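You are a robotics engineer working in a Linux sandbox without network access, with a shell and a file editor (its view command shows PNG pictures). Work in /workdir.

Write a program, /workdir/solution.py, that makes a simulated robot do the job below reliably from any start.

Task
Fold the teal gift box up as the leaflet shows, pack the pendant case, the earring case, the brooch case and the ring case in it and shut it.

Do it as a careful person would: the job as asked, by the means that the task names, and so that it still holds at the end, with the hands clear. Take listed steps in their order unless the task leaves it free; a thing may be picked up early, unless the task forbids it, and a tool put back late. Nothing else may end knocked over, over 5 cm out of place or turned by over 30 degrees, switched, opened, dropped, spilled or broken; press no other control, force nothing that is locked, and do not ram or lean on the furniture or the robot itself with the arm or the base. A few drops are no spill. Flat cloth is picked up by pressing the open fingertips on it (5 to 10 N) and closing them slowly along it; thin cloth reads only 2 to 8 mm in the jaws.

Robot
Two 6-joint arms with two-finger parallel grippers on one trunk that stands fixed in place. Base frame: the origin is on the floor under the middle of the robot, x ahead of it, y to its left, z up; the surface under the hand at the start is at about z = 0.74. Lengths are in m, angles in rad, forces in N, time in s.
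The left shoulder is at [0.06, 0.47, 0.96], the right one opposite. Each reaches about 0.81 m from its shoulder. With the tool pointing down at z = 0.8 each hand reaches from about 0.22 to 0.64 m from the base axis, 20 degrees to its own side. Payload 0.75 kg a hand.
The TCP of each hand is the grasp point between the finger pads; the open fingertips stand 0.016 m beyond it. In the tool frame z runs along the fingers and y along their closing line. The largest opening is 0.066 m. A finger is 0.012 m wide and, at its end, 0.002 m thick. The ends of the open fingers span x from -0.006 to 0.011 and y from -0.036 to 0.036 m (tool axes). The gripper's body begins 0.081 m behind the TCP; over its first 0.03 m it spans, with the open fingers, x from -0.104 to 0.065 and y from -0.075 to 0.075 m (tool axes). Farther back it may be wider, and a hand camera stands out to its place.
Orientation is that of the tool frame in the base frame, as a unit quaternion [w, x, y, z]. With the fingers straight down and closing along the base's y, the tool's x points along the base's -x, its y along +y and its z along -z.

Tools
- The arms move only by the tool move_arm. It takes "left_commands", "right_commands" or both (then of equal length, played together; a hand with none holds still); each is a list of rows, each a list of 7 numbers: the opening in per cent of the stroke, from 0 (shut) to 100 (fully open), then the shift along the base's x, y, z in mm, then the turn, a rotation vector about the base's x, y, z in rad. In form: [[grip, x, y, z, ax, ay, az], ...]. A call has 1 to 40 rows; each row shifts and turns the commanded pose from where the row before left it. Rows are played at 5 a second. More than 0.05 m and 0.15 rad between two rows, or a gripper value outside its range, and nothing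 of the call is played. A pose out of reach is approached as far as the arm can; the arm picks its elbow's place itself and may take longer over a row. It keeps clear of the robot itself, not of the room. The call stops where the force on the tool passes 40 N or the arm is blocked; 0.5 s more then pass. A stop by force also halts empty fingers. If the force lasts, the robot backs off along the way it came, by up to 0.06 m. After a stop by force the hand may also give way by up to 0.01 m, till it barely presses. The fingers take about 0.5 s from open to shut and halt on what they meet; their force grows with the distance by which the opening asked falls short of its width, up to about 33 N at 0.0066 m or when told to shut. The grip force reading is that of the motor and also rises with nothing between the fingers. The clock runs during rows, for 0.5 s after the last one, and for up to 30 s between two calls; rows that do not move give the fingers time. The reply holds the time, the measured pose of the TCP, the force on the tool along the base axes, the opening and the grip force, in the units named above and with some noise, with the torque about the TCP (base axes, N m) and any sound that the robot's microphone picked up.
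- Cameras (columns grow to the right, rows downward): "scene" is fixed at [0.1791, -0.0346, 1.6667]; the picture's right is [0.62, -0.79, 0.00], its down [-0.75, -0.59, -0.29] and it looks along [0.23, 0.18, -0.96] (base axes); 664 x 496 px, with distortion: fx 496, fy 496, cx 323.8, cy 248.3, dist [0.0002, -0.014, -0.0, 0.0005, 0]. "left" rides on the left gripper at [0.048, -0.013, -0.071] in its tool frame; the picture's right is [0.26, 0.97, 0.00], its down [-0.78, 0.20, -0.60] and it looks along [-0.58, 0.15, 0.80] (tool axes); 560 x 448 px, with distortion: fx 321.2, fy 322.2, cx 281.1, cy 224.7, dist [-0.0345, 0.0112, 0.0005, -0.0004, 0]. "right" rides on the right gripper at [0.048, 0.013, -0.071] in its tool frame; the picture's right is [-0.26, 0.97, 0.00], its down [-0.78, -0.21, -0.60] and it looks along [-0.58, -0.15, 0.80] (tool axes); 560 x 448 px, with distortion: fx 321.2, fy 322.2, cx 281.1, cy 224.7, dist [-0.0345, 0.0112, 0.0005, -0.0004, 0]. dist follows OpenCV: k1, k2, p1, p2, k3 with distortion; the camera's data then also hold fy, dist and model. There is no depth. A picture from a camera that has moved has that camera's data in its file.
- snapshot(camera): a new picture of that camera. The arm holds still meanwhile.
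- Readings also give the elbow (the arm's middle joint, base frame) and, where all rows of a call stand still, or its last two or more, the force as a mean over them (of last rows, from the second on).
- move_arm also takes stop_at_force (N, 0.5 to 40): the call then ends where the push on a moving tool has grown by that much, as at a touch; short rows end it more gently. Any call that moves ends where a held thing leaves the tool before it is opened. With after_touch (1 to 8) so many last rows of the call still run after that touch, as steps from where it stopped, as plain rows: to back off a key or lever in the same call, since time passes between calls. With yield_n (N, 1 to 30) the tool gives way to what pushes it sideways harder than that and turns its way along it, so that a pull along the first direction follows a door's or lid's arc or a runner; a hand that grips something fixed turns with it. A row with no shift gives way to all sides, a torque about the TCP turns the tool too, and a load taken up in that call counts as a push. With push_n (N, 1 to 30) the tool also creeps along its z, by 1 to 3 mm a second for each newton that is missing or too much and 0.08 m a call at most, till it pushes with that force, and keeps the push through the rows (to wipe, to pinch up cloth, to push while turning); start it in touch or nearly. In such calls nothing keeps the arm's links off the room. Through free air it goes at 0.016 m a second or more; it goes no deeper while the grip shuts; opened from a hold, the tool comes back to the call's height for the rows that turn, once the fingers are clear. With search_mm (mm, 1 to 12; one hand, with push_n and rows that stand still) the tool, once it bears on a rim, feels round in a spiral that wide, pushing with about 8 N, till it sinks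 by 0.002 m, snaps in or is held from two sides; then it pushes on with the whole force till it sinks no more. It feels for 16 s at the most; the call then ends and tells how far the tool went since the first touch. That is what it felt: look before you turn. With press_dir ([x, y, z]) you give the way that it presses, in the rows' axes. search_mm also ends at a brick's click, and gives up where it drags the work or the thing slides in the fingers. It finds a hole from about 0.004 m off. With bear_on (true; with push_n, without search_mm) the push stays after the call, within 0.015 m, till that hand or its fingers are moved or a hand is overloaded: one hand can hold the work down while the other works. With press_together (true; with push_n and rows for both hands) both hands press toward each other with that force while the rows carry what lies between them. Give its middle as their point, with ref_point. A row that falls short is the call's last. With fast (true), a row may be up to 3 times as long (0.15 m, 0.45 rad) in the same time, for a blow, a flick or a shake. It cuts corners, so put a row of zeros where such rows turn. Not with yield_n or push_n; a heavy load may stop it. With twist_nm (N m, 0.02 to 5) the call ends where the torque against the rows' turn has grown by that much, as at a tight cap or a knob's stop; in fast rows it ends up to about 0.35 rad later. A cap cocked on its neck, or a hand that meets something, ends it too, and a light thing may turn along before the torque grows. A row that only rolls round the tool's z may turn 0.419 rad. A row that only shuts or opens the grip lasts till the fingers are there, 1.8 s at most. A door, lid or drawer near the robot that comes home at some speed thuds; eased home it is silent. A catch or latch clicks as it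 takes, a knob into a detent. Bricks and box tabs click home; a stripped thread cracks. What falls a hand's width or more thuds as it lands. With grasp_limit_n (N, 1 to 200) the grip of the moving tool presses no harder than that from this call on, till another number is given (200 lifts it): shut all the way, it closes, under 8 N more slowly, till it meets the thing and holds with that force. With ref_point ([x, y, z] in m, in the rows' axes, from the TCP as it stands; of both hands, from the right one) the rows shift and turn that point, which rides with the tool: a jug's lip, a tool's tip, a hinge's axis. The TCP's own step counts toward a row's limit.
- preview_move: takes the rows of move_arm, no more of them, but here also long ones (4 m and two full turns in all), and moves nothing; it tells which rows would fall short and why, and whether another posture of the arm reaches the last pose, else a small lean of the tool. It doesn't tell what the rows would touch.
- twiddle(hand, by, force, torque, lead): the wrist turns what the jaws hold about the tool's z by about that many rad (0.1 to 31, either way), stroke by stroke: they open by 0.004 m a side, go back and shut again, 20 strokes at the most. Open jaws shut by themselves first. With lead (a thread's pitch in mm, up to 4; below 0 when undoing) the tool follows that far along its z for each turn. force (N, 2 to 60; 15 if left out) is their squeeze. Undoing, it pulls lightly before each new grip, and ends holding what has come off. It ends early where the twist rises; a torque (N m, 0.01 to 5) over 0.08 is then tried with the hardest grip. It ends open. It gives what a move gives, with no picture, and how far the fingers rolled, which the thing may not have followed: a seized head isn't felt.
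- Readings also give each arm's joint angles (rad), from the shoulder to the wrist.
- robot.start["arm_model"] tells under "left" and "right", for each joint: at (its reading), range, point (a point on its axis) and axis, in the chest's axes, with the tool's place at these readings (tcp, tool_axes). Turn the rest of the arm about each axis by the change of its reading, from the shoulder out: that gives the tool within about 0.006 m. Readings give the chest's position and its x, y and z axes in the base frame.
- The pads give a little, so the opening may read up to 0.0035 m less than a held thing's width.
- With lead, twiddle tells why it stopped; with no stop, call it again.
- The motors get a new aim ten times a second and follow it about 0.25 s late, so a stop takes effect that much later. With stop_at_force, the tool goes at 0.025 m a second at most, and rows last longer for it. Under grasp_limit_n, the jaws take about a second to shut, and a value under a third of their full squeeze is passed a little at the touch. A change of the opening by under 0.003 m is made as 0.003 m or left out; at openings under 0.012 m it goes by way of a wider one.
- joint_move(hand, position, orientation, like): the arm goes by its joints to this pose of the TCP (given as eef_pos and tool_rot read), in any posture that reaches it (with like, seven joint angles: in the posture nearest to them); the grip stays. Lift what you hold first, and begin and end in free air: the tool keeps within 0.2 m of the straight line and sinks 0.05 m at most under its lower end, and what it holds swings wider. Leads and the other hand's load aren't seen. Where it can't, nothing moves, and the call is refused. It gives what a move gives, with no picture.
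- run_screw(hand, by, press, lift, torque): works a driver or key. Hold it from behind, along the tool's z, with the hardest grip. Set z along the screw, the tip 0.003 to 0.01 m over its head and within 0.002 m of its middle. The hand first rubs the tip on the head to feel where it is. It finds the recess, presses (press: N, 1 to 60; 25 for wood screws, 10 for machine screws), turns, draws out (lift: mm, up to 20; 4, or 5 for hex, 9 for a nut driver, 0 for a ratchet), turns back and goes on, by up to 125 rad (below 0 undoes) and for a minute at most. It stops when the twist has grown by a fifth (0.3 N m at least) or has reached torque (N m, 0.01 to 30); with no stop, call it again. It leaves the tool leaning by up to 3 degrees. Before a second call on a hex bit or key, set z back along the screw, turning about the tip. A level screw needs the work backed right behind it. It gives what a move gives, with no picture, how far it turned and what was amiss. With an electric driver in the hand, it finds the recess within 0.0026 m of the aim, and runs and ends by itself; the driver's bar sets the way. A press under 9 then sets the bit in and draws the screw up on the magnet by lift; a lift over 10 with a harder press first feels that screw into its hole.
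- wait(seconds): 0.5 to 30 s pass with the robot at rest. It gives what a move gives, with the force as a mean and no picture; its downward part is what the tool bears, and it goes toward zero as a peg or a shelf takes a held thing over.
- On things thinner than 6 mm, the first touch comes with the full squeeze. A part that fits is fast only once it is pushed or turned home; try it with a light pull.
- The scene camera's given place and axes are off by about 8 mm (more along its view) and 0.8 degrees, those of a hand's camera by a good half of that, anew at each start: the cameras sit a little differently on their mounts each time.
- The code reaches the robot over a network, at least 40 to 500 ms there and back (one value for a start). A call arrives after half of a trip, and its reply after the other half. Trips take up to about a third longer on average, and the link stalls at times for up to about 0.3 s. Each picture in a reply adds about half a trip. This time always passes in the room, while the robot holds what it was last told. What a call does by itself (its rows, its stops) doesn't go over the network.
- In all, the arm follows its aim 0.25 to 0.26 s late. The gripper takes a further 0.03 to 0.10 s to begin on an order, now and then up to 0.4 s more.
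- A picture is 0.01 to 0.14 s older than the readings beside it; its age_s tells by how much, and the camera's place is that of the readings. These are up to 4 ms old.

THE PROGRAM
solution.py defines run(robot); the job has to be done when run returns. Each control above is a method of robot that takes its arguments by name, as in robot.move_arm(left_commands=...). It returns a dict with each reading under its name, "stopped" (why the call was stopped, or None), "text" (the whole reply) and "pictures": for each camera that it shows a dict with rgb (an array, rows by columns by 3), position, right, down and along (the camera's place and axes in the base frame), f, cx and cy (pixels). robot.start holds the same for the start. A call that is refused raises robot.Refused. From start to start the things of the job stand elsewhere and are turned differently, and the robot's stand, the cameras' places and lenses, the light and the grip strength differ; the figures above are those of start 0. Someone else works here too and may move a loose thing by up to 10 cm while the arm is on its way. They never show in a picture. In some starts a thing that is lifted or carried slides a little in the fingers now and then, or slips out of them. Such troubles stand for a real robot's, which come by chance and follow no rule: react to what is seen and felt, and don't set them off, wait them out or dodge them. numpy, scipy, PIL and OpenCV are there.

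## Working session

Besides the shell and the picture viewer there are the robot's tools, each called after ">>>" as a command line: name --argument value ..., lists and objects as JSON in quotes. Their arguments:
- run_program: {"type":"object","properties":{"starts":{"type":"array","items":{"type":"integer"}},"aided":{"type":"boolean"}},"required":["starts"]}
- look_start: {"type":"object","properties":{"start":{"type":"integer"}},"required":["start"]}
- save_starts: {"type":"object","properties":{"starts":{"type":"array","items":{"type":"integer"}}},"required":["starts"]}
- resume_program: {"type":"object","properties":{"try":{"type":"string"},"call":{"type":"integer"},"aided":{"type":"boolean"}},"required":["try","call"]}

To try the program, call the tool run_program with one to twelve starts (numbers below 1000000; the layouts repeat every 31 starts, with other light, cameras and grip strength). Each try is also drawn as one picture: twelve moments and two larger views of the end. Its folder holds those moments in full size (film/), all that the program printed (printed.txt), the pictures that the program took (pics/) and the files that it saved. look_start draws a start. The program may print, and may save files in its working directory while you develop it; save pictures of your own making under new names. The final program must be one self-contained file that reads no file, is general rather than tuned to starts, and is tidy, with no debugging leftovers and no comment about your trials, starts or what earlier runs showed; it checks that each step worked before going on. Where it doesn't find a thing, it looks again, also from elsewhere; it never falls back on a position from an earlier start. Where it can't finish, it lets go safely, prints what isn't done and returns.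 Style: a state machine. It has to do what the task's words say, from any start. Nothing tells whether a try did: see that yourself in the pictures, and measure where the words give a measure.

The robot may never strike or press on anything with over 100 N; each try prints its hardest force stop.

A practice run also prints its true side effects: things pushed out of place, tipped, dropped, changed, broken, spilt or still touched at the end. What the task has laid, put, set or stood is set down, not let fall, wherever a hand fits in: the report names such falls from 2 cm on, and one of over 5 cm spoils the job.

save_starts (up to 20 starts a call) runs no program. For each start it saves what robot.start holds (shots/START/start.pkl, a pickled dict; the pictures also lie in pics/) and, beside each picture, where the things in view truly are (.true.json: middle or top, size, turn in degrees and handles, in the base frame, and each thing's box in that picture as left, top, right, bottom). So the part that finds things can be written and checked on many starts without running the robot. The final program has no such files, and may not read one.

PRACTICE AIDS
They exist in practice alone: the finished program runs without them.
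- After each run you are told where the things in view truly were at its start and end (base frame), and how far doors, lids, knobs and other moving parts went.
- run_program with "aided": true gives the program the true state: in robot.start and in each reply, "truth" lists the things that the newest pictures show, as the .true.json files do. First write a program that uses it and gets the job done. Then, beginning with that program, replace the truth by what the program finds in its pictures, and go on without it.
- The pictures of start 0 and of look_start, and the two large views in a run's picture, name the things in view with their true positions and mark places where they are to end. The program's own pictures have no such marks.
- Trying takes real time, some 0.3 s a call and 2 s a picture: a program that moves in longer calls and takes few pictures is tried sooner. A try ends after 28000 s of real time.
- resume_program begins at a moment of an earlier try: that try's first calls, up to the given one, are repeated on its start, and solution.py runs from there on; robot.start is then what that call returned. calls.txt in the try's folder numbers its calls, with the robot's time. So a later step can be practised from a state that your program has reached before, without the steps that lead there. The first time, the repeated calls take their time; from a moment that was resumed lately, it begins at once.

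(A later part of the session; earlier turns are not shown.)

```bash
cd /workdir; sed -n 110,461p src/b_vision.py; cat dev.py
```

```text
        index = self.part[name]
        self.cov[index, :] = self.cov[:, index] = 0
        self.mean[index], self.cov[index, index] = value, np.square(spread)

    def loosen(self, name, spread):
        self.cov[self.part[name], self.part[name]] += np.square(spread)

    def disturb(self, shift, bend=0.0):
        """Allow for the box having slid, and for its standing panels having been bent."""
        self.loosen("place", [shift, shift, shift / 0.2])
        self.loosen("creases", bend * np.clip(abs(self["creases"]) / (20 * DEG), 0.2, 1) * ~np.isin(CREASES, self.locked))

    def lock_front(self):
        for name, angle in LATCHED.items():
            self.guess(name, angle * DEG, 0.5 * DEG)
        self.locked = list(LATCHED)

    def box(self):
        (x, y, yaw), (z, pitch, roll) = self["place"], self["lift"]
        return frame(turn([pitch, roll, 0]) @ turn(yaw * EZ), (x, y, TABLE_Z + z))

    def angles(self):
        return dict(zip(CREASES, self["creases"]))

    def frames(self):
        return panel_frames(self.box(), self.angles())

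    def tool(self, side, q):
        return self.chains[side].pose(q, self[side])

    def camera(self, picture):
        pose, side = picture.given, picture.camera
        error, jitter = self[side + " camera"], self["jitter"]
        if side != "scene":
            q = picture.joints[side]
            pose = self.tool(side, q) @ inverse(self.chains[side].pose(q)) @ pose
        return pose @ frame(turn(error[3:] + jitter[3:]), error[:3] + jitter[:3])

    def _twists(self, pose_of, names):
        """How a pose moves with each of these parts: rows of (shift at the origin, turn)."""
        twists, base = np.zeros((len(self.mean), 6)), inverse(pose_of())
        for i in np.concatenate([self.part[name] for name in names]):
            self.mean[i] += 1e-6
            step = (pose_of() @ base - np.eye(4)) / 1e-6
            self.mean[i] -= 1e-6
            twists[i] = (*step[:3, 3], step[2, 1], step[0, 2], step[1, 0])
        return twists

    def hidden(self, picture, pose, margin, cases=True):
        """The pixels that the hands, the arms, the platform and the packed cases may cover."""
        mask, hulls = np.zeros((picture.height, picture.width), np.uint8), [PLATFORM]
        hulls += [points[ConvexHull(points).vertices]
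                  for name, at in self.packed.items() if cases for points in [case_points(name, self.box() @ at)]]
        for side, q in picture.joints.items():
            tool, _, points = self.chains[side].links(q, self[side])
            hulls += [carry(tool, finger_hull(s, picture.openings[side])) for s in (1, -1)]
            hulls += [carry(tool, block(-30, 38, -30, 30, -10, 30))] * (side == self.loaded)
            if side != picture.camera:
                cube = block(-35, 35, -35, 35, -35, 35)
                hulls += [carry(tool, part) for part in PALM]
                hulls += [np.r_[points[i] + cube, points[i + 1] + cube] for i in (1, 2)]
        for hull in hulls:
            dense = hull[:, None, None] + np.linspace(0, 1, 9)[:, None] * (hull - hull[:, None])[:, :, None]
            pixels, depth = picture.pixels(pose, dense.reshape(-1, 3))
            pixels = pixels[(depth > 0.012) & (abs(pixels) < 9000).all(axis=1)]
            if len(pixels) > 2:
                cv2.fillConvexPoly(mask, cv2.convexHull(pixels.astype(np.int32)), 1)
        return cv2.dilate(mask, np.ones((2 * margin + 1,) * 2, np.uint8)) > 0

    def box_edges(self, picture, hidden, panels=PANELS):
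        """These panels' borders of teal that should show in a picture, and how they move with the estimate."""
        pose, frames = self.camera(picture), self.frames()
        points = np.concatenate([carry(frames[s.panel], s.points) for s in SOLIDS])
        tangents = np.concatenate([s.tangents @ frames[s.panel][:3, :3].T for s in SOLIDS])
        owners = np.concatenate([[s.panel] * len(s.points) for s in SOLIDS])
        pixels, depth = picture.pixels(pose, points)
        keep = np.flatnonzero((depth > 0.02) & picture.inside(pixels) & ~picture.at(hidden, pixels)
                              & np.isin(owners, list(panels)))
        points, owners, pixels, depth = points[keep], owners[keep], pixels[keep], depth[keep]
        along = picture.pixels(pose, points + MM * tangents[keep])[0] - pixels + 1e-9
        across = unit(along[:, ::-1] * (1, -1))
        (near, behind), (far, ahead) = (cast(frames, pose[:3, 3], picture.rays(pose, pixels + s * across))
                                        for s in (-0.3, 0.3))
        nearest = np.minimum(near, far)
        keep = (behind != ahead) & (abs(nearest - depth) < 2.5 * MM)
        across[ahead] *= -1
        points, owners, pixels, across = points[keep], owners[keep], pixels[keep], across[keep]
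        slopes = picture.slopes(pose, points, across)
        screws = np.c_[slopes, np.cross(points, slopes)]
        moving = ["jitter", picture.camera + " camera"] + [picture.camera] * (picture.camera != "scene")
        twists = self._twists(self.box, ["place", "lift"]) - self._twists(lambda: self.camera(picture), moving)
        jacobian = screws @ twists.T
        for name in CREASES:
            hinge = frames[name]
            axis, pivot = hinge[:3, :3] @ PANELS[name].axis, carry(hinge, PANELS[name].pivot)
            borne = np.isin(owners, borne_by([name]))
            jacobian[:, self.part[name][0]] = borne * (screws @ np.r_[np.cross(pivot, axis), axis])
        return pixels, across, jacobian

    def tip_edges(self, picture):
        """The outline of the camera's own fingertips, in the form that box_edges gives."""
        side, pose = picture.camera, self.camera(picture)
        tool = self.tool(side, picture.joints[side])
        rows = []
        for s in (1, -1):
            flip, root = np.array([1, s, 1]), s * picture.openings[side] / 2 * EY
            for start, way, length, inward in self.TIP_LINES:
                for step in np.linspace(0, length, 8):
                    point = root + (start + step * unit(way)) * flip * MM
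                    rows.append([point, point + unit(way) * flip * MM, point + np.array(inward) * flip * MM])
        points = carry(tool, rows)
        pixels, ahead, within = (picture.pixels(pose, points[:, i])[0] for i in range(3))
        across = unit((ahead - pixels)[:, ::-1] * (1, -1))
        across *= np.sign(((within - pixels) * across).sum(axis=1))[:, None]
        slopes = picture.slopes(pose, points[:, 0], across)
        twists = self._twists(lambda: self.camera(picture), [side + " camera"])
        return pixels, across, -np.c_[slopes, np.cross(points[:, 0], slopes)] @ twists.T

    def _fit(self, picture, image, edges, least, noise, nudge=0.0):
        """Pull the estimate onto the picture's edges. Returns the miss of each edge point, in pixels."""
        prior, known = self.mean.copy(), np.linalg.inv(self.cov)
        doubt, information, self.mean = self.cov, known, prior + nudge
        for i in range(8):
            pixels, across, jacobian = edges()
            if len(pixels) < 8:
                self.mean = prior
                return np.full(len(pixels), np.inf)
            sway = np.sqrt(np.einsum("ij,jk,ik->i", jacobian, self.cov, jacobian)) * 0.6 ** i
            sway = np.maximum(sway, np.sqrt(np.einsum("ij,jk,ik->i", jacobian, doubt, jacobian)))
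            reach = np.clip(2.5 * sway + 2, 2.5, 35)
            offset, found = picture.falling_edges(image, pixels, across, reach, least)
            step = np.zeros(len(prior))
            for softness in (0.6, 0.4, 0.25, 0.2):
                miss = (offset - jacobian @ step) / np.maximum(softness * reach, 0.6)
                weight = found / (1 + miss ** 2) ** 1.5 / (noise * np.maximum(1, reach / 6)) ** 2
                information = known + jacobian.T @ (jacobian * weight[:, None])
                step = np.linalg.solve(information, jacobian.T @ (weight * offset) + known @ (prior - self.mean))
            self.mean = self.mean + step
            doubt = np.linalg.inv(information)
        self.cov = (doubt + doubt.T) / 2
        return np.where(found, abs(offset - jacobian @ step), np.inf)

    def fit_tips(self, picture):
        """Learn from the fingertips how the hand's camera sits. Returns whether they showed."""
        self.guess("jitter", 0, self.JITTER)
        light = picture.rgb.max(axis=2)
        finger = np.percentile(light[picture.height // 2:], 20)
        light = 40 * np.log(np.minimum(light, 2.5 * finger + 25) + 10)
        before, nudge = self.state(), np.zeros(len(self.mean))
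        for across, along in product((0, -5, 5), (0, 7, -7, 14, -14)):
            nudge[self.part[picture.camera + " camera"][:3]] = across * MM, 0, along * MM
            if np.mean(self._fit(picture, light, lambda: self.tip_edges(picture), 4, 1.0, nudge) < 1.2) > 0.82:
                return True
            self.restore(before)
        return False

    def agreement(self, picture, panels):
        """How many edge points of these panels show in a picture where they are expected, and of how many."""
        pose = self.camera(picture)
        pixels, across, _ = self.box_edges(picture, self.hidden(picture, pose, 7), panels)
        if not len(pixels):
            return 0, 0
        allowed = 1 + 0.5 * MM * picture.focal[0] / gap(pose, self.box())[0]
        offset, found = picture.falling_edges(picture.teal, pixels, across, np.full(len(pixels), allowed + 1),
                                              0.12 * picture.level)
        return (found & (abs(offset) < allowed)).sum(), len(pixels)

    def fit_box(self, picture, without=()):
        """Learn from the box's edges, those of some panels left out; a picture that disagrees teaches nothing."""
        before, panels = self.state(), [name for name in PANELS if name not in without]
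        self.guess("jitter", 0, self.JITTER)
        hidden = self.hidden(picture, self.camera(picture), 7)
        self._fit(picture, picture.teal, lambda: self.box_edges(picture, hidden, panels), 0.12 * picture.level, 0.9)
        pose, frames = self.camera(picture), self.frames()
        pixels = np.argwhere(~hidden[::8, ::8])[:, ::-1] * 8.0
        depth, teal = cast(frames, pose[:3, 3], picture.rays(pose, pixels))
        teal &= depth < cast(frames, pose[:3, 3], picture.rays(pose, pixels), [s for s in SOLIDS if s.panel in without])[0]
        good, count = self.agreement(picture, panels)
        covered = picture.at(picture.is_teal, pixels[teal]).sum() / max(teal.sum(), 1)
        self.quality = good, count, covered
        if good >= max(20, 0.6 * count) and covered > 0.77:
            return True
        self.restore(before)
        return False

    def scan(self, picture, creases):
        """The angles of some creases that best explain a picture.

        Each comes with its leads over any angle far from it and over the believed one, as shares of the panel's size
        in the picture.
        """
        pose, box, angles = self.camera(picture), self.box(), self.angles()
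        moving = [s for s in SOLIDS if s.panel in borne_by(with_top(dict.fromkeys(creases, 0.0)))]
        ranges = [np.arange(0, self.FARTHEST.get(name, 135) + 1, 3) * DEG for name in creases]
        believed = tuple(np.clip(angles[name], 0, fine[-1]) for name, fine in zip(creases, ranges))
        grid = [believed, *product(*(fine[:34:(1, 2, 6)[len(creases) - 1]] for fine in ranges))]
        grid += [tuple(LATCHED[name] * DEG for name in creases)] if {"front", "inner"} == set(creases) else []

        def frames(state):
            return panel_frames(box, {**angles, **with_top(dict(zip(creases, state)))})

        swept = [carry(frames(state)[s.panel], s.vertices) for state in grid + [ranges[0][-1:]] for s in moving]
        pixels = np.clip(picture.pixels(pose, np.concatenate(swept))[0], -4000, 4000)
        region = cv2.fillConvexPoly(np.zeros(picture.teal.shape, np.uint8), cv2.convexHull(pixels.astype(np.int32)), 1)
        pixels = np.argwhere((cv2.dilate(region, np.ones((9, 9), np.uint8)) > 0) & ~self.hidden(picture, pose, 7))[:, ::-1]
        stride = max(1.0, len(pixels) / 8000)
        pixels = pixels[np.random.default_rng(0).permutation(len(pixels))[:8000]]
        rays, evidence = picture.rays(pose, pixels), stride * picture.at(picture.evidence, pixels)
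        behind, teal_behind = cast(self.frames(), pose[:3, 3], rays, [s for s in SOLIDS if s not in moving])

        def score(state):
            depth, teal = cast(frames(state), pose[:3, 3], rays, moving)
            return evidence @ np.where(depth < behind, teal, teal_behind)

        tried = {state: score(state) for state in grid}
        for i in list(range(len(creases))) * 2:
            best = max(tried, key=tried.get)
            tried.update({state: score(state) for angle in ranges[i]
                          for state in [(*best[:i], angle, *best[i + 1:])] if state not in tried})
        states, scores, readings = np.array(list(tried)), np.array(list(tried.values())), {}
        best = states[scores.argmax()]
        for name, angle, before, values in zip(creases, best, believed, states.T):
            solid = next(s for s in moving if s.panel == name)
            depth = picture.pixels(pose, carry(frames(best)[name], solid.vertices))[1].mean()
            size = ConvexHull(solid.corners).volume * picture.focal.prod() / depth ** 2
            rivals = abs(values - angle) > 13 * DEG, abs(values - before) < 7 * DEG
            readings[name] = angle, *((scores.max() - scores[rival].max()) / size for rival in rivals)
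        return readings

    def outline_score(self, looks, place, angles):
        """How well the blank's silhouette covers the teal of some pictures and nothing else."""
        frames = panel_frames(placed(place), angles)
        corners = np.concatenate([carry(frames[s.panel], s.vertices[len(s.corners):]) for s in SOLIDS])
        score = 0.0
        for picture, pose, evidence in looks:
            pixels = np.clip(picture.pixels(pose, corners)[0], -4000, 4000) * (16 / self.COARSE) - 7
            mask = np.zeros(evidence.shape, np.uint8)
            for polygon in np.split(pixels.astype(np.int32), OUTLINE_ENDS):
                cv2.fillConvexPoly(mask, polygon, 1, shift=4)
            score += cv2.mean(evidence, mask)[0] * cv2.countNonZero(mask)
        return score

    def search(self, pictures, reach, creases=()):
        """Find a box that is too far from the estimate for its edges to be told apart."""
        looks = []
        for picture in pictures:
            pose = self.camera(picture)
            evidence = np.where(picture.is_teal, 1.0, -1.0) * ~self.hidden(picture, pose, 4)
            looks.append((picture, pose, cv2.resize(evidence, None, fx=1 / self.COARSE, fy=1 / self.COARSE,
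                                                    interpolation=cv2.INTER_AREA)))

        def score(state):
            return self.outline_score(looks, state[:3], {**self.angles(), **dict(zip(creases, state[3:]))})

        now = np.r_[self["place"], [self.angle(name) for name in creases]]
        steps = np.r_[0.025, 0.025, 15 * DEG, [20 * DEG] * len(creases)]
        counts = np.round(np.array([reach[0], reach[0], reach[1]]) / steps[:3]).astype(int)
        grid = [now + steps * np.r_[cell, np.zeros(len(creases))] for cell in product(*(range(-n, n + 1) for n in counts))]
        ends = []
        for state in sorted(grid, key=score)[-3:]:
            best = score(state)
            for size in (1, 0.5, 0.25, 0.12):
                for _ in range(8):
                    value, trial = max(((score(state + move), tuple(state + move))
                                        for move in np.r_[np.diag(steps), -np.diag(steps)] * size))
                    if value <= best:
                        break
                    best, state = value, np.array(trial)
            ends.append((best, tuple(state)))
        state = max(ends)[1]
        self.guess("place", state[:3], [0.006, 0.006, 0.04])
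        for name, angle in zip(creases, state[3:]):
            self.guess(name, angle, 6 * DEG)


def find_blank(belief, pictures):
    """The flat blank's place (x, y, yaw) from the teal in some pictures."""
    cell = 5 * MM
    xs, ys = np.meshgrid(np.arange(-0.1, 0.95, cell), np.arange(-0.5, 0.8, cell))
    ground = np.c_[xs.ravel(), ys.ravel(), np.full(xs.size, TABLE_Z + CARD)]
    votes, looks = np.zeros(xs.size), np.zeros(xs.size)
    for picture in pictures:
        pose = belief.camera(picture)
        pixels, depth = picture.pixels(pose, ground)
        teal = picture.at(picture.is_teal, pixels)
        dark = picture.at(picture.rgb.max(axis=2), pixels) < 0.45 * np.percentile(picture.rgb.max(axis=2), 75)
        seen = (depth > 0.05) & picture.inside(pixels) & (teal | ~dark)
        seen &= ~picture.at(belief.hidden(picture, pose, 4), pixels)
        votes += seen * np.where(teal, 1.0, -1.0)
        looks += seen
    evidence = (votes / np.maximum(looks, 1)).reshape(xs.shape).astype(np.float32)
    half, best = 58, (-np.inf, None)
    for yaw in np.arange(0, 360, 3) * DEG:
        shape = np.zeros((2 * half + 1,) * 2, np.uint8)
        for solid in SOLIDS:
            corners = solid.corners @ turn(yaw * EZ)[:2, :2].T / cell + half
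            cv2.fillConvexPoly(shape, np.round(corners * 16).astype(np.int32), 1, shift=4)
        template = 2.0 * shape - cv2.dilate(shape, np.ones((5, 5), np.uint8))
        match = cv2.matchTemplate(evidence, template.astype(np.float32), cv2.TM_CCORR) / abs(template).sum()
        row, column = np.unravel_index(match.argmax(), match.shape)
        if match[row, column] > best[0]:
            best = match[row, column], np.array([xs[0, column + half], ys[row + half, 0], wrap(yaw)])
    return best[1]


def case_colour(picture, name):
    """Where a picture has a case's colour, and a measure in which the case stands out from all around by one or more."""
    red, green, blue = np.moveaxis(np.log(picture.rgb + 4), 2, 0)
    light, warm, cool = green - np.percentile(green, 70), red - green, blue - green
    grey = (abs(warm) < 0.3) & (abs(cool + 0.08) < 0.25)
    return {"pendant case": (grey & (light < -0.45), (2.5 * np.minimum(warm + 0.1, 0) - green) / 0.6),
            "earring case": ((warm > 0.17) & (warm < 0.6) & (cool > -0.05), (warm + cool) / 0.4),
            "brooch case": (grey & (light > -0.2), np.minimum(red, blue) / 0.2),
            "ring case": ((warm > 0.6) & (cool > -0.4), warm / 0.7)}[name]


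def find_case(belief, picture, name, near, reach):
    """The place (x, y, yaw) of a case within reach of a point, and how well its outline shows there (0 to 1)."""
    pose, half = belief.camera(picture), CASES[name]
    hidden = belief.hidden(picture, pose, 4, cases=False)
    coloured, measure = case_colour(picture, name)
    coloured &= ~hidden
    normals = np.repeat([EX, -EX, EY, -EY], 6, axis=0)
    outline = (normals + np.tile(np.linspace(-0.8, 0.8, 6), 4)[:, None] * np.cross(EZ, normals)) * (*half, 0)

    def pixels(points):
        spots, depth = picture.pixels(pose, points.reshape(-1, 3))
        return spots.reshape(*points.shape[:-1], 2), (picture.inside(spots) & (depth > 0.03)).reshape(points.shape[:-1])

    def scores(places, band):
        frames = placed(places)
        inner, outer = (spread_over(frames, outline + s * band * normals + CASE_TOP * EZ) for s in (-1, 1))
        facing = ((outer - inner) * (pose[:3, 3] - outer)).sum(axis=2) > 0
        outer[facing, 2] -= CASE_TOP - CASE_FOOT
        (inner, shown), (outer, _) = pixels(inner), pixels(outer)
        contrast = np.clip(picture.at(measure, inner) - picture.at(measure, outer), -0.3, 1)
        clear = shown & picture.at(coloured, inner) & ~picture.at(hidden, outer) & ~(
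            picture.at(coloured, outer) & (contrast < 0.3))
        return (contrast * clear).mean(axis=1)

    steps = np.arange(-reach, reach, 3 * MM)
    spots = np.array(list(product(steps + near[0], steps + near[1], [TABLE_Z + CASE_TOP])))
    ring, shown = pixels(spots[:, None] + np.array([radial(angle) for angle in np.arange(8) * np.pi / 4]) * 13 * MM)
    spots = spots[(shown & picture.at(coloured, ring)).sum(axis=1) >= 5]
    if not len(spots):
        return None, 0.0
    trials = [np.c_[spots[:, :2], np.full(len(spots), yaw)] for yaw in np.arange(0, 180, 12) * DEG]
    score, place = max((values.max(), tuple(places[values.argmax()]))
                       for places in trials for values in [scores(places, 3.5 * MM)])
    places = place + np.array(list(product(range(-4, 5), repeat=3))) * (MM, MM, 2.5 * DEG)
    values = scores(places, 1.5 * MM) + scores(places, 3 * MM)
    return np.average(places, axis=0, weights=np.exp(20 * (values - values.max()))), score


# ======================================================= dev harness
import pickle, os, time, traceback
np.set_printoptions(precision=1, suppress=True, linewidth=220)
RESUME = None; THEN = None; STOP = None; SPLIT = (); PICS = True
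def say(*a):
    open('log.txt', 'a').write(' '.join(str(x) for x in a) + '\n')
SHORT = {'left side': 'Ls', 'right side': 'Rs', 'left front ear': 'LF', 'right front ear': 'RF', 'left back ear': 'LB', 'right back ear': 'RB',
         'front': 'fr', 'top': 'top', 'inner': 'in', 'back': 'bk', 'lid': 'lid', 'left wing': 'Lw', 'right wing': 'Rw', 'flap': 'flap'}
THEIRS = {'front': 'front wall', 'top': 'wall top', 'inner': 'inner wall', 'back': 'back wall', 'flap': 'lid flap', 'left wing': 'left lid wing', 'right wing': 'right lid wing'}
class Recorder:
    def __init__(s, robot):
        s.r = robot; s.start = robot.start; s.Refused = robot.Refused; s.n = 0; s.calls = []; s.truth = {}; s.fresh = set(); s.note(robot.start); s.last = robot.start
    def note(s, r):
        if r.get('truth'):
            t = r['truth']; t = t['things'] if isinstance(t, dict) else t
            s.fresh = {x['name'] for x in t}
            for x in t: s.truth[x['name']] = x
    def __getattr__(s, name):
        f = getattr(s.r, name)
        def call(**kw):
            s.n += 1
            r = f(**kw); s.note(r)
            if 'clock' in r: s.last = r
            ex = [l for l in r['text'].split('\n') if not l.startswith(('stops so far', 'clock', 'left_', 'right_', 'chest', 'left joints', 'right joints'))]
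            if name != 'snapshot' and (r.get('stopped') or ex): say('   !', s.n, name, (r.get('stopped') or '')[:70] or ex)
            s.calls.append((s.n, name, kw, {k: v for k, v in r.items() if k not in ('pictures', 'text')}))
            return r
        return call
JOB = []
def tang(k):
    R = JOB[0].rig.robot; n = 'teal gift box ' + THEIRS.get(k, k); t = R.truth.get(n)
    return '%.0f%s' % (t['now'], '' if n in R.fresh else '?') if t else '-'
def focus():
    P = JOB[0].plan
    if not P or not P.task.creases: return []
    c = P.task.creases
    return ['front', 'top', 'inner', 'left side', 'right side', 'left front ear', 'right front ear'] if 'inner' in c else ['back', 'lid', 'flap', 'left wing', 'right wing'] if 'lid' in c else c
def tstate():
    R = JOB[0].rig.robot; b = R.truth.get('teal gift box')
    return ('T %.0f %.0f %.0f y%.0f t%s ' % (*np.array(b['centre']) * 1000, b['yaw'], b['tilt']) if b else '') + ' '.join('%s %s' % (SHORT[k], tang(k)) for k in focus()) if b else ''
def st(rig, side, tag=''):
    h = rig.hands[side]; inv = inverse(rig.belief.box())
    p = carry(inv @ rig.pose(side), TIP) * 1000; a = carry(inv @ rig.aim(side), TIP) * 1000
    say('%3d   %s %s' % (rig.robot.n, tag, side[0]), p.round().astype(int), 'miss', p - a, 'F', (inv[:3, :3] @ h.force).round().astype(int), 'w %.1f' % (h.width * 1000), '|', tstate())
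def overlay(B, p, name):
    im = np.ascontiguousarray(p.rgb[..., ::-1].clip(0, 255).astype(np.uint8))
    px, ac, _ = B.box_edges(p, B.hidden(p, B.camera(p), 7))
    if len(px):
        off, ok = p.falling_edges(p.teal, px, ac, np.full(len(px), 2.5), 4)
        for u, o, k in zip(px, off, ok): cv2.circle(im, tuple(np.round(u * 16).astype(int)), 14, (0, 255, 255) if k and abs(o) < 1.3 else (0, 0, 255), -1, shift=4)
    cv2.imwrite(name + '.jpg', im)
SCANS = []
_scan = Belief.scan
def scan(self, p, c):
    r = _scan(self, p, c); SCANS.append(' '.join('%s %.0f(%.0f,%.0f)' % (SHORT[k], a / DEG, 100 * l, 100 * m) for k, (a, l, m) in r.items())); return r
Belief.scan = scan
_take_in = take_in
def take_in(B, p, creases=(), **k):
    SCANS.clear(); r = _take_in(B, p, creases, **k); R = JOB[0].rig.robot
    if PICS: overlay(B, p, 'o%03d' % R.n)
    off = [(SHORT[k], round(B.angle(k) / DEG), tang(k)) for k in SHORT if tang(k) != '-' and tang(k)[-1] != '?' and abs(float(tang(k)) - B.angle(k) / DEG) > 6]
    say('%3d  look' % R.n, p.camera[0], 'ok' if r is not None else 'FAIL', '%d/%d %.2f' % B.quality, 'B %.0f %.0f y%.1f' % tuple(B['place'] * (1000, 1000, 1 / DEG)), ' '.join('%s %.0f' % (SHORT[k], B.angle(k) / DEG) for k in creases), SCANS or '', '|', tstate(), 'OFF %s' % off if off else ''); return r
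_find_case = find_case
def find_case(B, p, name, near, reach):
    pl, sc = _find_case(B, p, name, near, reach); R = JOB[0].rig.robot; t = R.truth.get(name)
    say('%3d  case' % R.n, p.camera[0], name[:4], '%.2f' % sc, None if pl is None else pl * (1000, 1000, 1 / DEG), t and (t['centre'], t['yaw'], t['tilt'])); return pl, sc
def splitting(f, tag):
    def g(rig, side, keys, *a, **k):
        keys = list(keys); P = JOB[0].plan; n = 2 if P and any(s in P.task.name for s in SPLIT) else 999
        for i in range(0, len(keys), n):
            try: f(rig, side, keys[i:i + n], *a, **k)
            finally:
                A = keys[i:i + n][-1].angles
                st(rig, side, tag + (' ' + str([round(A[c] / DEG) for c in (ROLL if 'inner' in P.task.creases else P.task.creases)]) if A and P else ''))
    return g
follow = splitting(follow, 'f'); follow_held = splitting(follow_held, 'h')
_grip = Rig.grip
def grip(rig, side, *a, **k):
    r = _grip(rig, side, *a, **k); st(rig, side, 'grip %s' % k.get('grasp_limit_n', '')); return r
Rig.grip = grip
_bear = Rig.bear
def bear(rig, side, f):
    n = rig.robot.n; _bear(rig, side, f)
    if rig.robot.n > n: st(rig, side, 'bear %s' % f)
Rig.bear = bear
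_both = Rig.move_both
def move_both(rig, w, speed):
    r = _both(rig, w, speed); st(rig, list(w)[0], 'both'); return r
Rig.move_both = move_both
_plan_any = plan_any
def plan_any(rig, makers, content):
    t = time.process_time(); P, way = _plan_any(rig, makers, content)
    num = lambda m: [round(float(a), 3) for a in m.args if isinstance(a, (int, float))]
    say('%3d PLAN %.0fs' % (rig.robot.n, time.process_time() - t), P.task.name, P.side, '%.2f' % P.score, num(P.stroke.make), [(np.round(h.poses[0][:3, 3] * 1000).astype(int).tolist(), num(h.make)) for h in P.holds], len(way) or '', way[-1] * (1000, 1000, 1 / DEG) if way else ''); return P, way
def checkpoint(job):
    rig = job.rig; B = rig.belief
    pickle.dump(dict(n=rig.robot.n, mean=B.mean, cov=B.cov, packed=B.packed, hands={s: {k: v for k, v in vars(h).items() if k != 'chain'} for s, h in rig.hands.items()}, truth=rig.robot.truth, bare=np.packbits(rig.room.bare), cases=rig.room.cases, hauls=job.hauls), open('ck_%d.pkl' % rig.robot.n, 'wb'))
def restore(job, path):
    rig = job.rig; c = pickle.load(open(path, 'rb')); rig.robot.n = c['n']; B = rig.belief; B.mean, B.cov, B.packed = c['mean'], c['cov'], c['packed']
    for s, h in rig.hands.items(): vars(h).update(c['hands'][s])
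    rig.robot.truth = {**c['truth'], **rig.robot.truth}; rig.room.bare = np.unpackbits(c['bare'])[:len(rig.room.bare)] > 0; rig.room.cases = c['cases']; rig.room.measure(); job.hauls = c['hauls']; job.calibrated = True
    if B.angle('top') + B.angle('inner') > 160 * DEG: B.lock_front()
class Halt(Exception): pass
class DevJob(Job):
    def find(self):
        if RESUME and not self.calibrated: restore(self, RESUME); return (lambda: THEN(self)) if THEN else self.choose
        return Job.find(self)
    def choose(self):
        checkpoint(self); say('%3d == choose t=%.0f cpu=%.0f wall=%s' % (self.rig.robot.n, self.rig.robot.last.get('clock', 0), time.process_time(), time.strftime('%H:%M:%S'))); return Job.choose(self)
    def perform(self):
        if STOP and STOP(self): raise Halt(self.plan.task.name)
        return Job.perform(self)
    def recover(self):
        say('%3d TROUBLE' % self.rig.robot.n, self.troubles[-1]); return Job.recover(self)
    def give_up(self):
        say('%3d GIVE UP' % self.rig.robot.n, self.troubles[-1]); return Job.give_up(self)
def run(robot):
    job = DevJob(Recorder(robot)); JOB[:] = [job]
    try: job.run()
    except Halt as e: say('halt before', e)
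    except Exception: say(traceback.format_exc()); print(traceback.format_exc()[-600:])
    say('END', job.rig.robot.n, dict((k, v) for k, v in job.tries.items() if v > 1), job.troubles, ' '.join('%s %s' % (v, tang(k)) for k, v in SHORT.items()))
    pickle.dump(job.rig.robot.calls, open('calls.pkl', 'wb'))
```

```bash
cd /workdir; cat L; for s in 64 68; do echo == $s; grep -nE "PLAN|TROUBLE|^ +!|END" runs/084_start$s/log.txt | sed -n '/inner wall down/,$p' | cut -c1-210 | head -40; done
```

```text
#!/bin/bash
# L [from] [to] [run-glob]: full log of the last run, short lines
d=$(ls -d /workdir/runs/${3:-*} | tail -1)
awk -v a=${1:-0} -v b=${2:-9999} '{n=($1=="!")?$2+0:$1+0} (n>=a && n<=b) || $1=="END" || $1 !~ /^[0-9!]/' $d/log.txt | grep -v "== choose" | sed -E 's/ T [0-9]+ [-0-9]+ 74[12]//; s/ +/ /g' | cut -c1-${W:-170}
== 64
179:266 PLAN 5s fold the inner wall down left 0.03 [0.0, 0.559, 0.524, 1.0] [([95, -4, 41], [0.0, 0.175, 0.0, 1.0]), ([70, -56, 62], [0.785, -0.524, 3.142])] 7 [ 396.1  154.3 -116. ]
181:268 PLAN 6s fold the inner wall down left 0.03 [0.0, 0.559, 0.524, 1.0] [([95, -4, 41], [0.0, 0.175, 0.0, 1.0]), ([70, -56, 62], [0.785, -0.524, 3.142])] 7 [ 426.5  123.9 -116. ]
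188:277 PLAN 2s fold the inner wall down left 0.16 [0.0, 0.559, 0.524, 1.0] [([95, -4, 41], [0.0, 0.175, 0.0, 1.0]), ([70, -56, 62], [0.785, -0.524, 3.142])]  
199:   ! 296 move_arm stopped in row 4 (left hand): the held thing left the tool; the comman
208:   ! 307 move_arm ["left hand out of reach, approached as far as the arm can: row 1 (row 1: the arm can't take that pose from this posture; short by 0.0 m and 0.052 rad)"]
228:329 PLAN 0s crease the inner wall left 0.18 [0.03, 0.524, 1.0] []  
237:340 PLAN 1s fold the inner wall down left 0.12 [0.0, 0.559, 0.524, 1.0] [([95, 4, 41], [0.0, 0.175, 0.0, -1.0]), ([77, -53, 56], [0.96, -0.524, 1.571])]  
250:   ! 361 move_arm stopped in row 8 (left hand): the held thing left the tool; the comman
263:   ! 376 move_arm stopped in row 5 (left hand): the held thing left the tool; the comman
278:396 PLAN 0s stand the right side upright left 0.35 [0.02, 0.0, -1.0] []  
285:406 PLAN 5s fold the inner wall down left 0.03 [0.0, 0.559, 0.524, 1.0] [([93, 23, 43], [-0.025, 0.175, 0.384, -1.0]), ([72, -58, 61], [0.96, -0.524, 3.142])]  
298:   ! 427 move_arm stopped in row 6 (left hand): the held thing left the tool; the comman
311:   ! 442 move_arm stopped in row 5 (left hand): the held thing left the tool; the comman
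325:459 PLAN 5s fold the inner wall down right 0.08 [-0.03, 0.559, -0.262, 1.0] [([-92, 10, 41], [0.0, 0.0, 0.384, 1.0]), ([-80, -57, 56], [0.96, -2.356, 4.712])] 4 [413.7  80.9 -76.8]
327:461 PLAN 5s fold the inner wall down right 0.11 [-0.045, 0.559, -0.262, 1.0] [([-92, 29, 41], [0.025, 0.0, 0.0, 1.0]), ([-79, -63, 58], [0.785, -1.833, 4.712])] 3 [428.6  80.8 -86.9]
334:470 PLAN 2s fold the inner wall down right 0.15 [-0.045, 0.559, -0.262, 1.0] [([-92, 29, 41], [0.025, 0.0, 0.0, 1.0]), ([-79, -63, 58], [0.785, -1.833, 4.712])]  
366:510 PLAN 0s stand the right side upright right 0.24 [0.02, 0.436, 1.0] []  
371:   ! 519 move_arm ['right hand out of reach, approached as far as the arm can: row 12 (row 12: the arm is stretched; short by 0.003 m and 0.052 rad)']
372:520 TROUBLE the right arm was stopped on its way: out of reach
377:530 PLAN 2s crease the inner wall left 0.34 [0.0, 0.0, -1.0] [] 2 [448.5 120.5 -67.7]
379:532 PLAN 2s crease the inner wall left 0.34 [0.0, 0.0, -1.0] [] 2 [448.5 105.6 -67.7]
386:541 PLAN 1s fold the inner wall down right 0.05 [-0.045, 0.559, -0.262, -1.0] [([-92, 4, 41], [0.0, 0.0, 0.0, 1.0]), ([-73, -63, 57], [0.785, -2.094, 1.571])]  
412:   ! 581 move_arm ['heard: click, click']
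418:588 PLAN 7s lift the left wing left 0.31 [0.0, 0.0, -1.0] [] 3 [398.1 160.1 -39.3]
420:590 PLAN 7s lift the left wing left 0.31 [0.0, 0.0, -1.0] [] 3 [398.  160.  -39.4]
427:599 PLAN 0s lift the left wing left 0.40 [0.0, 0.0, -1.0] []  
445:621 PLAN 1s lift the right wing left 0.11 [0.015, 0.0, 1.0] []  
462:642 PLAN 3s lift the flap left 0.40 [0.0, 0.0, 1.0] []  
478:661 PLAN 25s fold the left wing up left 0.17 [2.845, 0.0, 0.559, 0.0, 1.0] [([52, 144, 19], [0.384, 5.76, 4.712])] 5 [316.8  89.3 -90.1]
480:663 PLAN 25s fold the left wing up left 0.17 [2.845, 0.0, 0.559, 0.0, 1.0] [([52, 144, 19], [0.384, 5.76, 4.712])] 5 [317.1  89.3 -90.1]
487:672 PLAN 1s fold the left wing up left 0.25 [2.845, 0.0, 0.559, 0.0, 1.0] [([54, 147, 18], [0.384, 5.76, 0.0])]  
497:694 PLAN 15s fold the right wing up right 0.24 [2.845, 0.015, 0.559, 0.0, -1.0] [([-54, 150, 19], [0.0, 0.0, 3.142])] 3 [ 281.7  133.1 -100.8]
499:696 PLAN 16s fold the right wing up right 0.24 [2.845, 0.015, 0.559, 0.0, -1.0] [([-54, 150, 19], [0.0, 0.0, 3.142])] 3 [ 281.8  133.1 -100.7]
506:705 PLAN 1s fold the right wing up right 0.29 [2.845, 0.015, 0.559, 0.0, 1.0] [([-54, 180, 19], [0.0, 0.0, 3.142])]  
511:   ! 714 move_arm stopped in row 4 (right hand): the force on the tool passed its limit 
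513:716 TROUBLE the right hand was stopped: stopped in row 4 (right hand): the force on the tool passed its limit at 40 N (the readings are from after the stop); the commanded pose is now the measured one
518:728 PLAN 1s fold the right wing up right 0.25 [2.845, 0.015, 0.559, 0.0, -1.0] [([-14, 207, 18], [0.384, 3.665, 0.0])]  
523:   ! 737 move_arm stopped in row 3 (right hand): the force on the tool passed its limit 
525:738 TROUBLE the right hand was stopped: stopped in row 3 (right hand): the force on the tool passed its limit at 40 N (the readings are from after the stop); the commanded pose is now the measured one
530:750 PLAN 1s fold the right wing up right 0.21 [2.845, 0.015, 0.559, 0.0, 1.0] [([-16, 211, 19], [0.384, 3.665, 4.712])]  
== 68
176:268 PLAN 6s fold the inner wall down left 0.15 [0.0, 0.559, 0.524, 1.0] [([96, 4, 41], [0.0, 0.175, 0.0, -1.0]), ([70, -56, 62], [0.785, -0.524, 3.142])] 1 [ 405.8   91.2 -132.7]
178:270 PLAN 6s fold the inner wall down left 0.16 [0.0, 0.559, 0.524, 1.0] [([96, 4, 41], [0.0, 0.175, 0.0, -1.0]), ([70, -56, 62], [0.785, -0.524, 3.142])] 1 [ 405.8  106.3 -122.7]
185:279 PLAN 2s fold the inner wall down left 0.15 [0.0, 0.559, 0.524, 1.0] [([96, 4, 41], [0.0, 0.175, 0.0, -1.0]), ([70, -56, 62], [0.785, -0.524, 3.142])]  
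205:   ! 310 move_arm stopped in row 2 (right hand): the force on the tool passed its limit 
225:340 TROUBLE the fingers missed the wall
231:354 PLAN 0s crease the inner wall left 0.14 [0.0, 0.524, 1.0] []  
241:368 PLAN 0s stand the right side upright left 0.40 [0.0, 0.0, -1.0] []  
248:378 PLAN 2s fold the inner wall down left 0.06 [0.0, 0.559, 0.524, 1.0] [([91, 2, 43], [0.0, 0.175, -0.384, 1.0]), ([70, -56, 62], [0.785, -0.524, 3.142])]  
264:   ! 402 move_arm stopped in row 1 (left hand): the force on the tool passed its limit a
281:421 PLAN 6s fold the inner wall down left 0.02 [0.0, 0.559, 0.524, 1.0] [([95, -4, 41], [0.0, 0.175, 0.0, 1.0]), ([70, -56, 62], [0.785, -0.524, 3.142])] 2 [ 400.9  143.5 -116.3]
283:423 PLAN 6s fold the inner wall down left 0.00 [0.0, 0.559, 0.524, 1.0] [([95, -4, 41], [0.0, 0.175, 0.0, 1.0]), ([70, -56, 62], [0.785, -0.524, 3.142])] 3 [ 400.9  143.4 -116.3]
290:432 PLAN 2s fold the inner wall down left 0.01 [0.0, 0.559, 0.524, 1.0] [([95, -4, 41], [0.0, 0.175, 0.0, 1.0]), ([70, -56, 62], [0.785, -0.524, 3.142])]  
294:442 TROUBLE the fingers missed the wall
299:455 PLAN 0s stand the right side upright left 0.40 [0.0, 0.0, 1.0] []  
306:464 PLAN 2s crease the inner wall left 0.23 [0.0, 0.0, 1.0] [] 5 [ 470.1  225.4 -166.3]
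308:466 PLAN 2s crease the inner wall left 0.23 [0.0, 0.0, 1.0] [] 5 [ 469.7  224.9 -166.3]
315:475 PLAN 12s fold the inner wall down right -0.02 [-0.03, 0.559, -0.262, 1.0] [([-91, 29, 42], [0.025, 0.0, 0.0, 1.0]), ([-80, -57, 56], [0.96, -2.356, 4.712])] 9 [409.1  91.9 -76.2]
317:477 PLAN 13s fold the inner wall down right -0.04 [-0.015, 0.559, -0.262, -1.0] [([-91, 4, 42], [0.0, 0.0, 0.0, 1.0]), ([-72, -59, 62], [0.785, -1.833, 3.142])] 9 [409.2 106.7 -76.2]
324:486 PLAN 1s fold the inner wall down right 0.12 [-0.045, 0.559, -0.262, 1.0] [([-91, 2, 44], [0.0, 0.0, 0.384, -1.0]), ([-80, -57, 56], [0.96, -2.356, 4.712])]  
352:   ! 531 move_arm ['heard: click, click']
358:537 PLAN 8s lift the left wing left 0.31 [0.0, 0.0, 1.0] [] 3 [364.5 141.4 -45.9]
360:540 PLAN 8s lift the left wing left 0.31 [0.0, 0.0, 1.0] [] 3 [364.6 156.6 -45.9]
367:549 PLAN 0s lift the left wing left 0.40 [0.0, 0.0, 1.0] []  
384:570 PLAN 0s lift the left wing left 0.40 [0.0, 0.0, -1.0] []  
402:591 PLAN 0s lift the left wing left 0.32 [0.0, 0.0, 1.0] []  
418:610 PLAN 1s lift the right wing left 0.12 [0.015, 0.0, 1.0] []  
430:   ! 626 move_arm ["left hand out of reach, approached as far as the arm can: row 1 (row 1: the arm can't take that pose from this posture; short by 0.0 m and 0.07 rad)"]
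435:630 PLAN 1s lift the right wing left 0.13 [0.015, 0.0, -1.0] []  
448:   ! 648 move_arm ["left hand out of reach, approached as far as the arm can: row 1 (row 1: the arm can't take that pose from this posture; short by 0.0 m and 0.087 rad)"]
455:656 PLAN 3s lift the flap left 0.40 [0.0, 0.0, 1.0] []  
471:675 PLAN 28s fold the left wing up left 0.22 [2.845, 0.0, 0.559, 0.0, 1.0] [([52, 144, 19], [0.384, 5.76, 4.712])] 5 [280.   89.9 -91.6]
473:677 PLAN 28s fold the left wing up left 0.21 [2.845, 0.0, 0.559, 0.0, 1.0] [([52, 144, 19], [0.384, 5.76, 4.712])] 5 [280.3  89.6 -91.5]
480:686 PLAN 1s fold the left wing up left 0.30 [2.845, 0.0, 0.559, 0.0, 1.0] [([52, 144, 19], [0.384, 5.76, 4.712])]  
490:706 PLAN 1s fold the right wing up right 0.26 [2.845, 0.015, 0.559, 0.0, 1.0] [([-54, 180, 19], [0.0, 0.0, 3.142])]  
495:   ! 715 move_arm stopped in row 17 (right hand): the force on the tool passed its limit
497:717 TROUBLE the right hand was stopped: stopped in row 17 (right hand): the force on the tool passed its limit at 40 N (the readings are from after the stop); the commanded pose is now the measured one
502:730 PLAN 1s fold the right wing up right 0.20 [2.845, 0.0, 0.559, 0.262, -1.0] [([-16, 211, 19], [0.384, 3.665, 4.712])]  
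507:   ! 739 move_arm stopped in row 3 (right hand): the force on the tool passed its limit 
509:741 TROUBLE the right hand was stopped: stopped in row 3 (right hand): the force on the tool passed its limit at 40 N (the readings are from after the stop); the commanded pose is now the measured one
514:754 PLAN 1s fold the right wing up right 0.19 [2.845, 0.015, 0.559, 0.0, -1.0] [([-14, 207, 18], [0.384, 3.665, 0.0])]  
```

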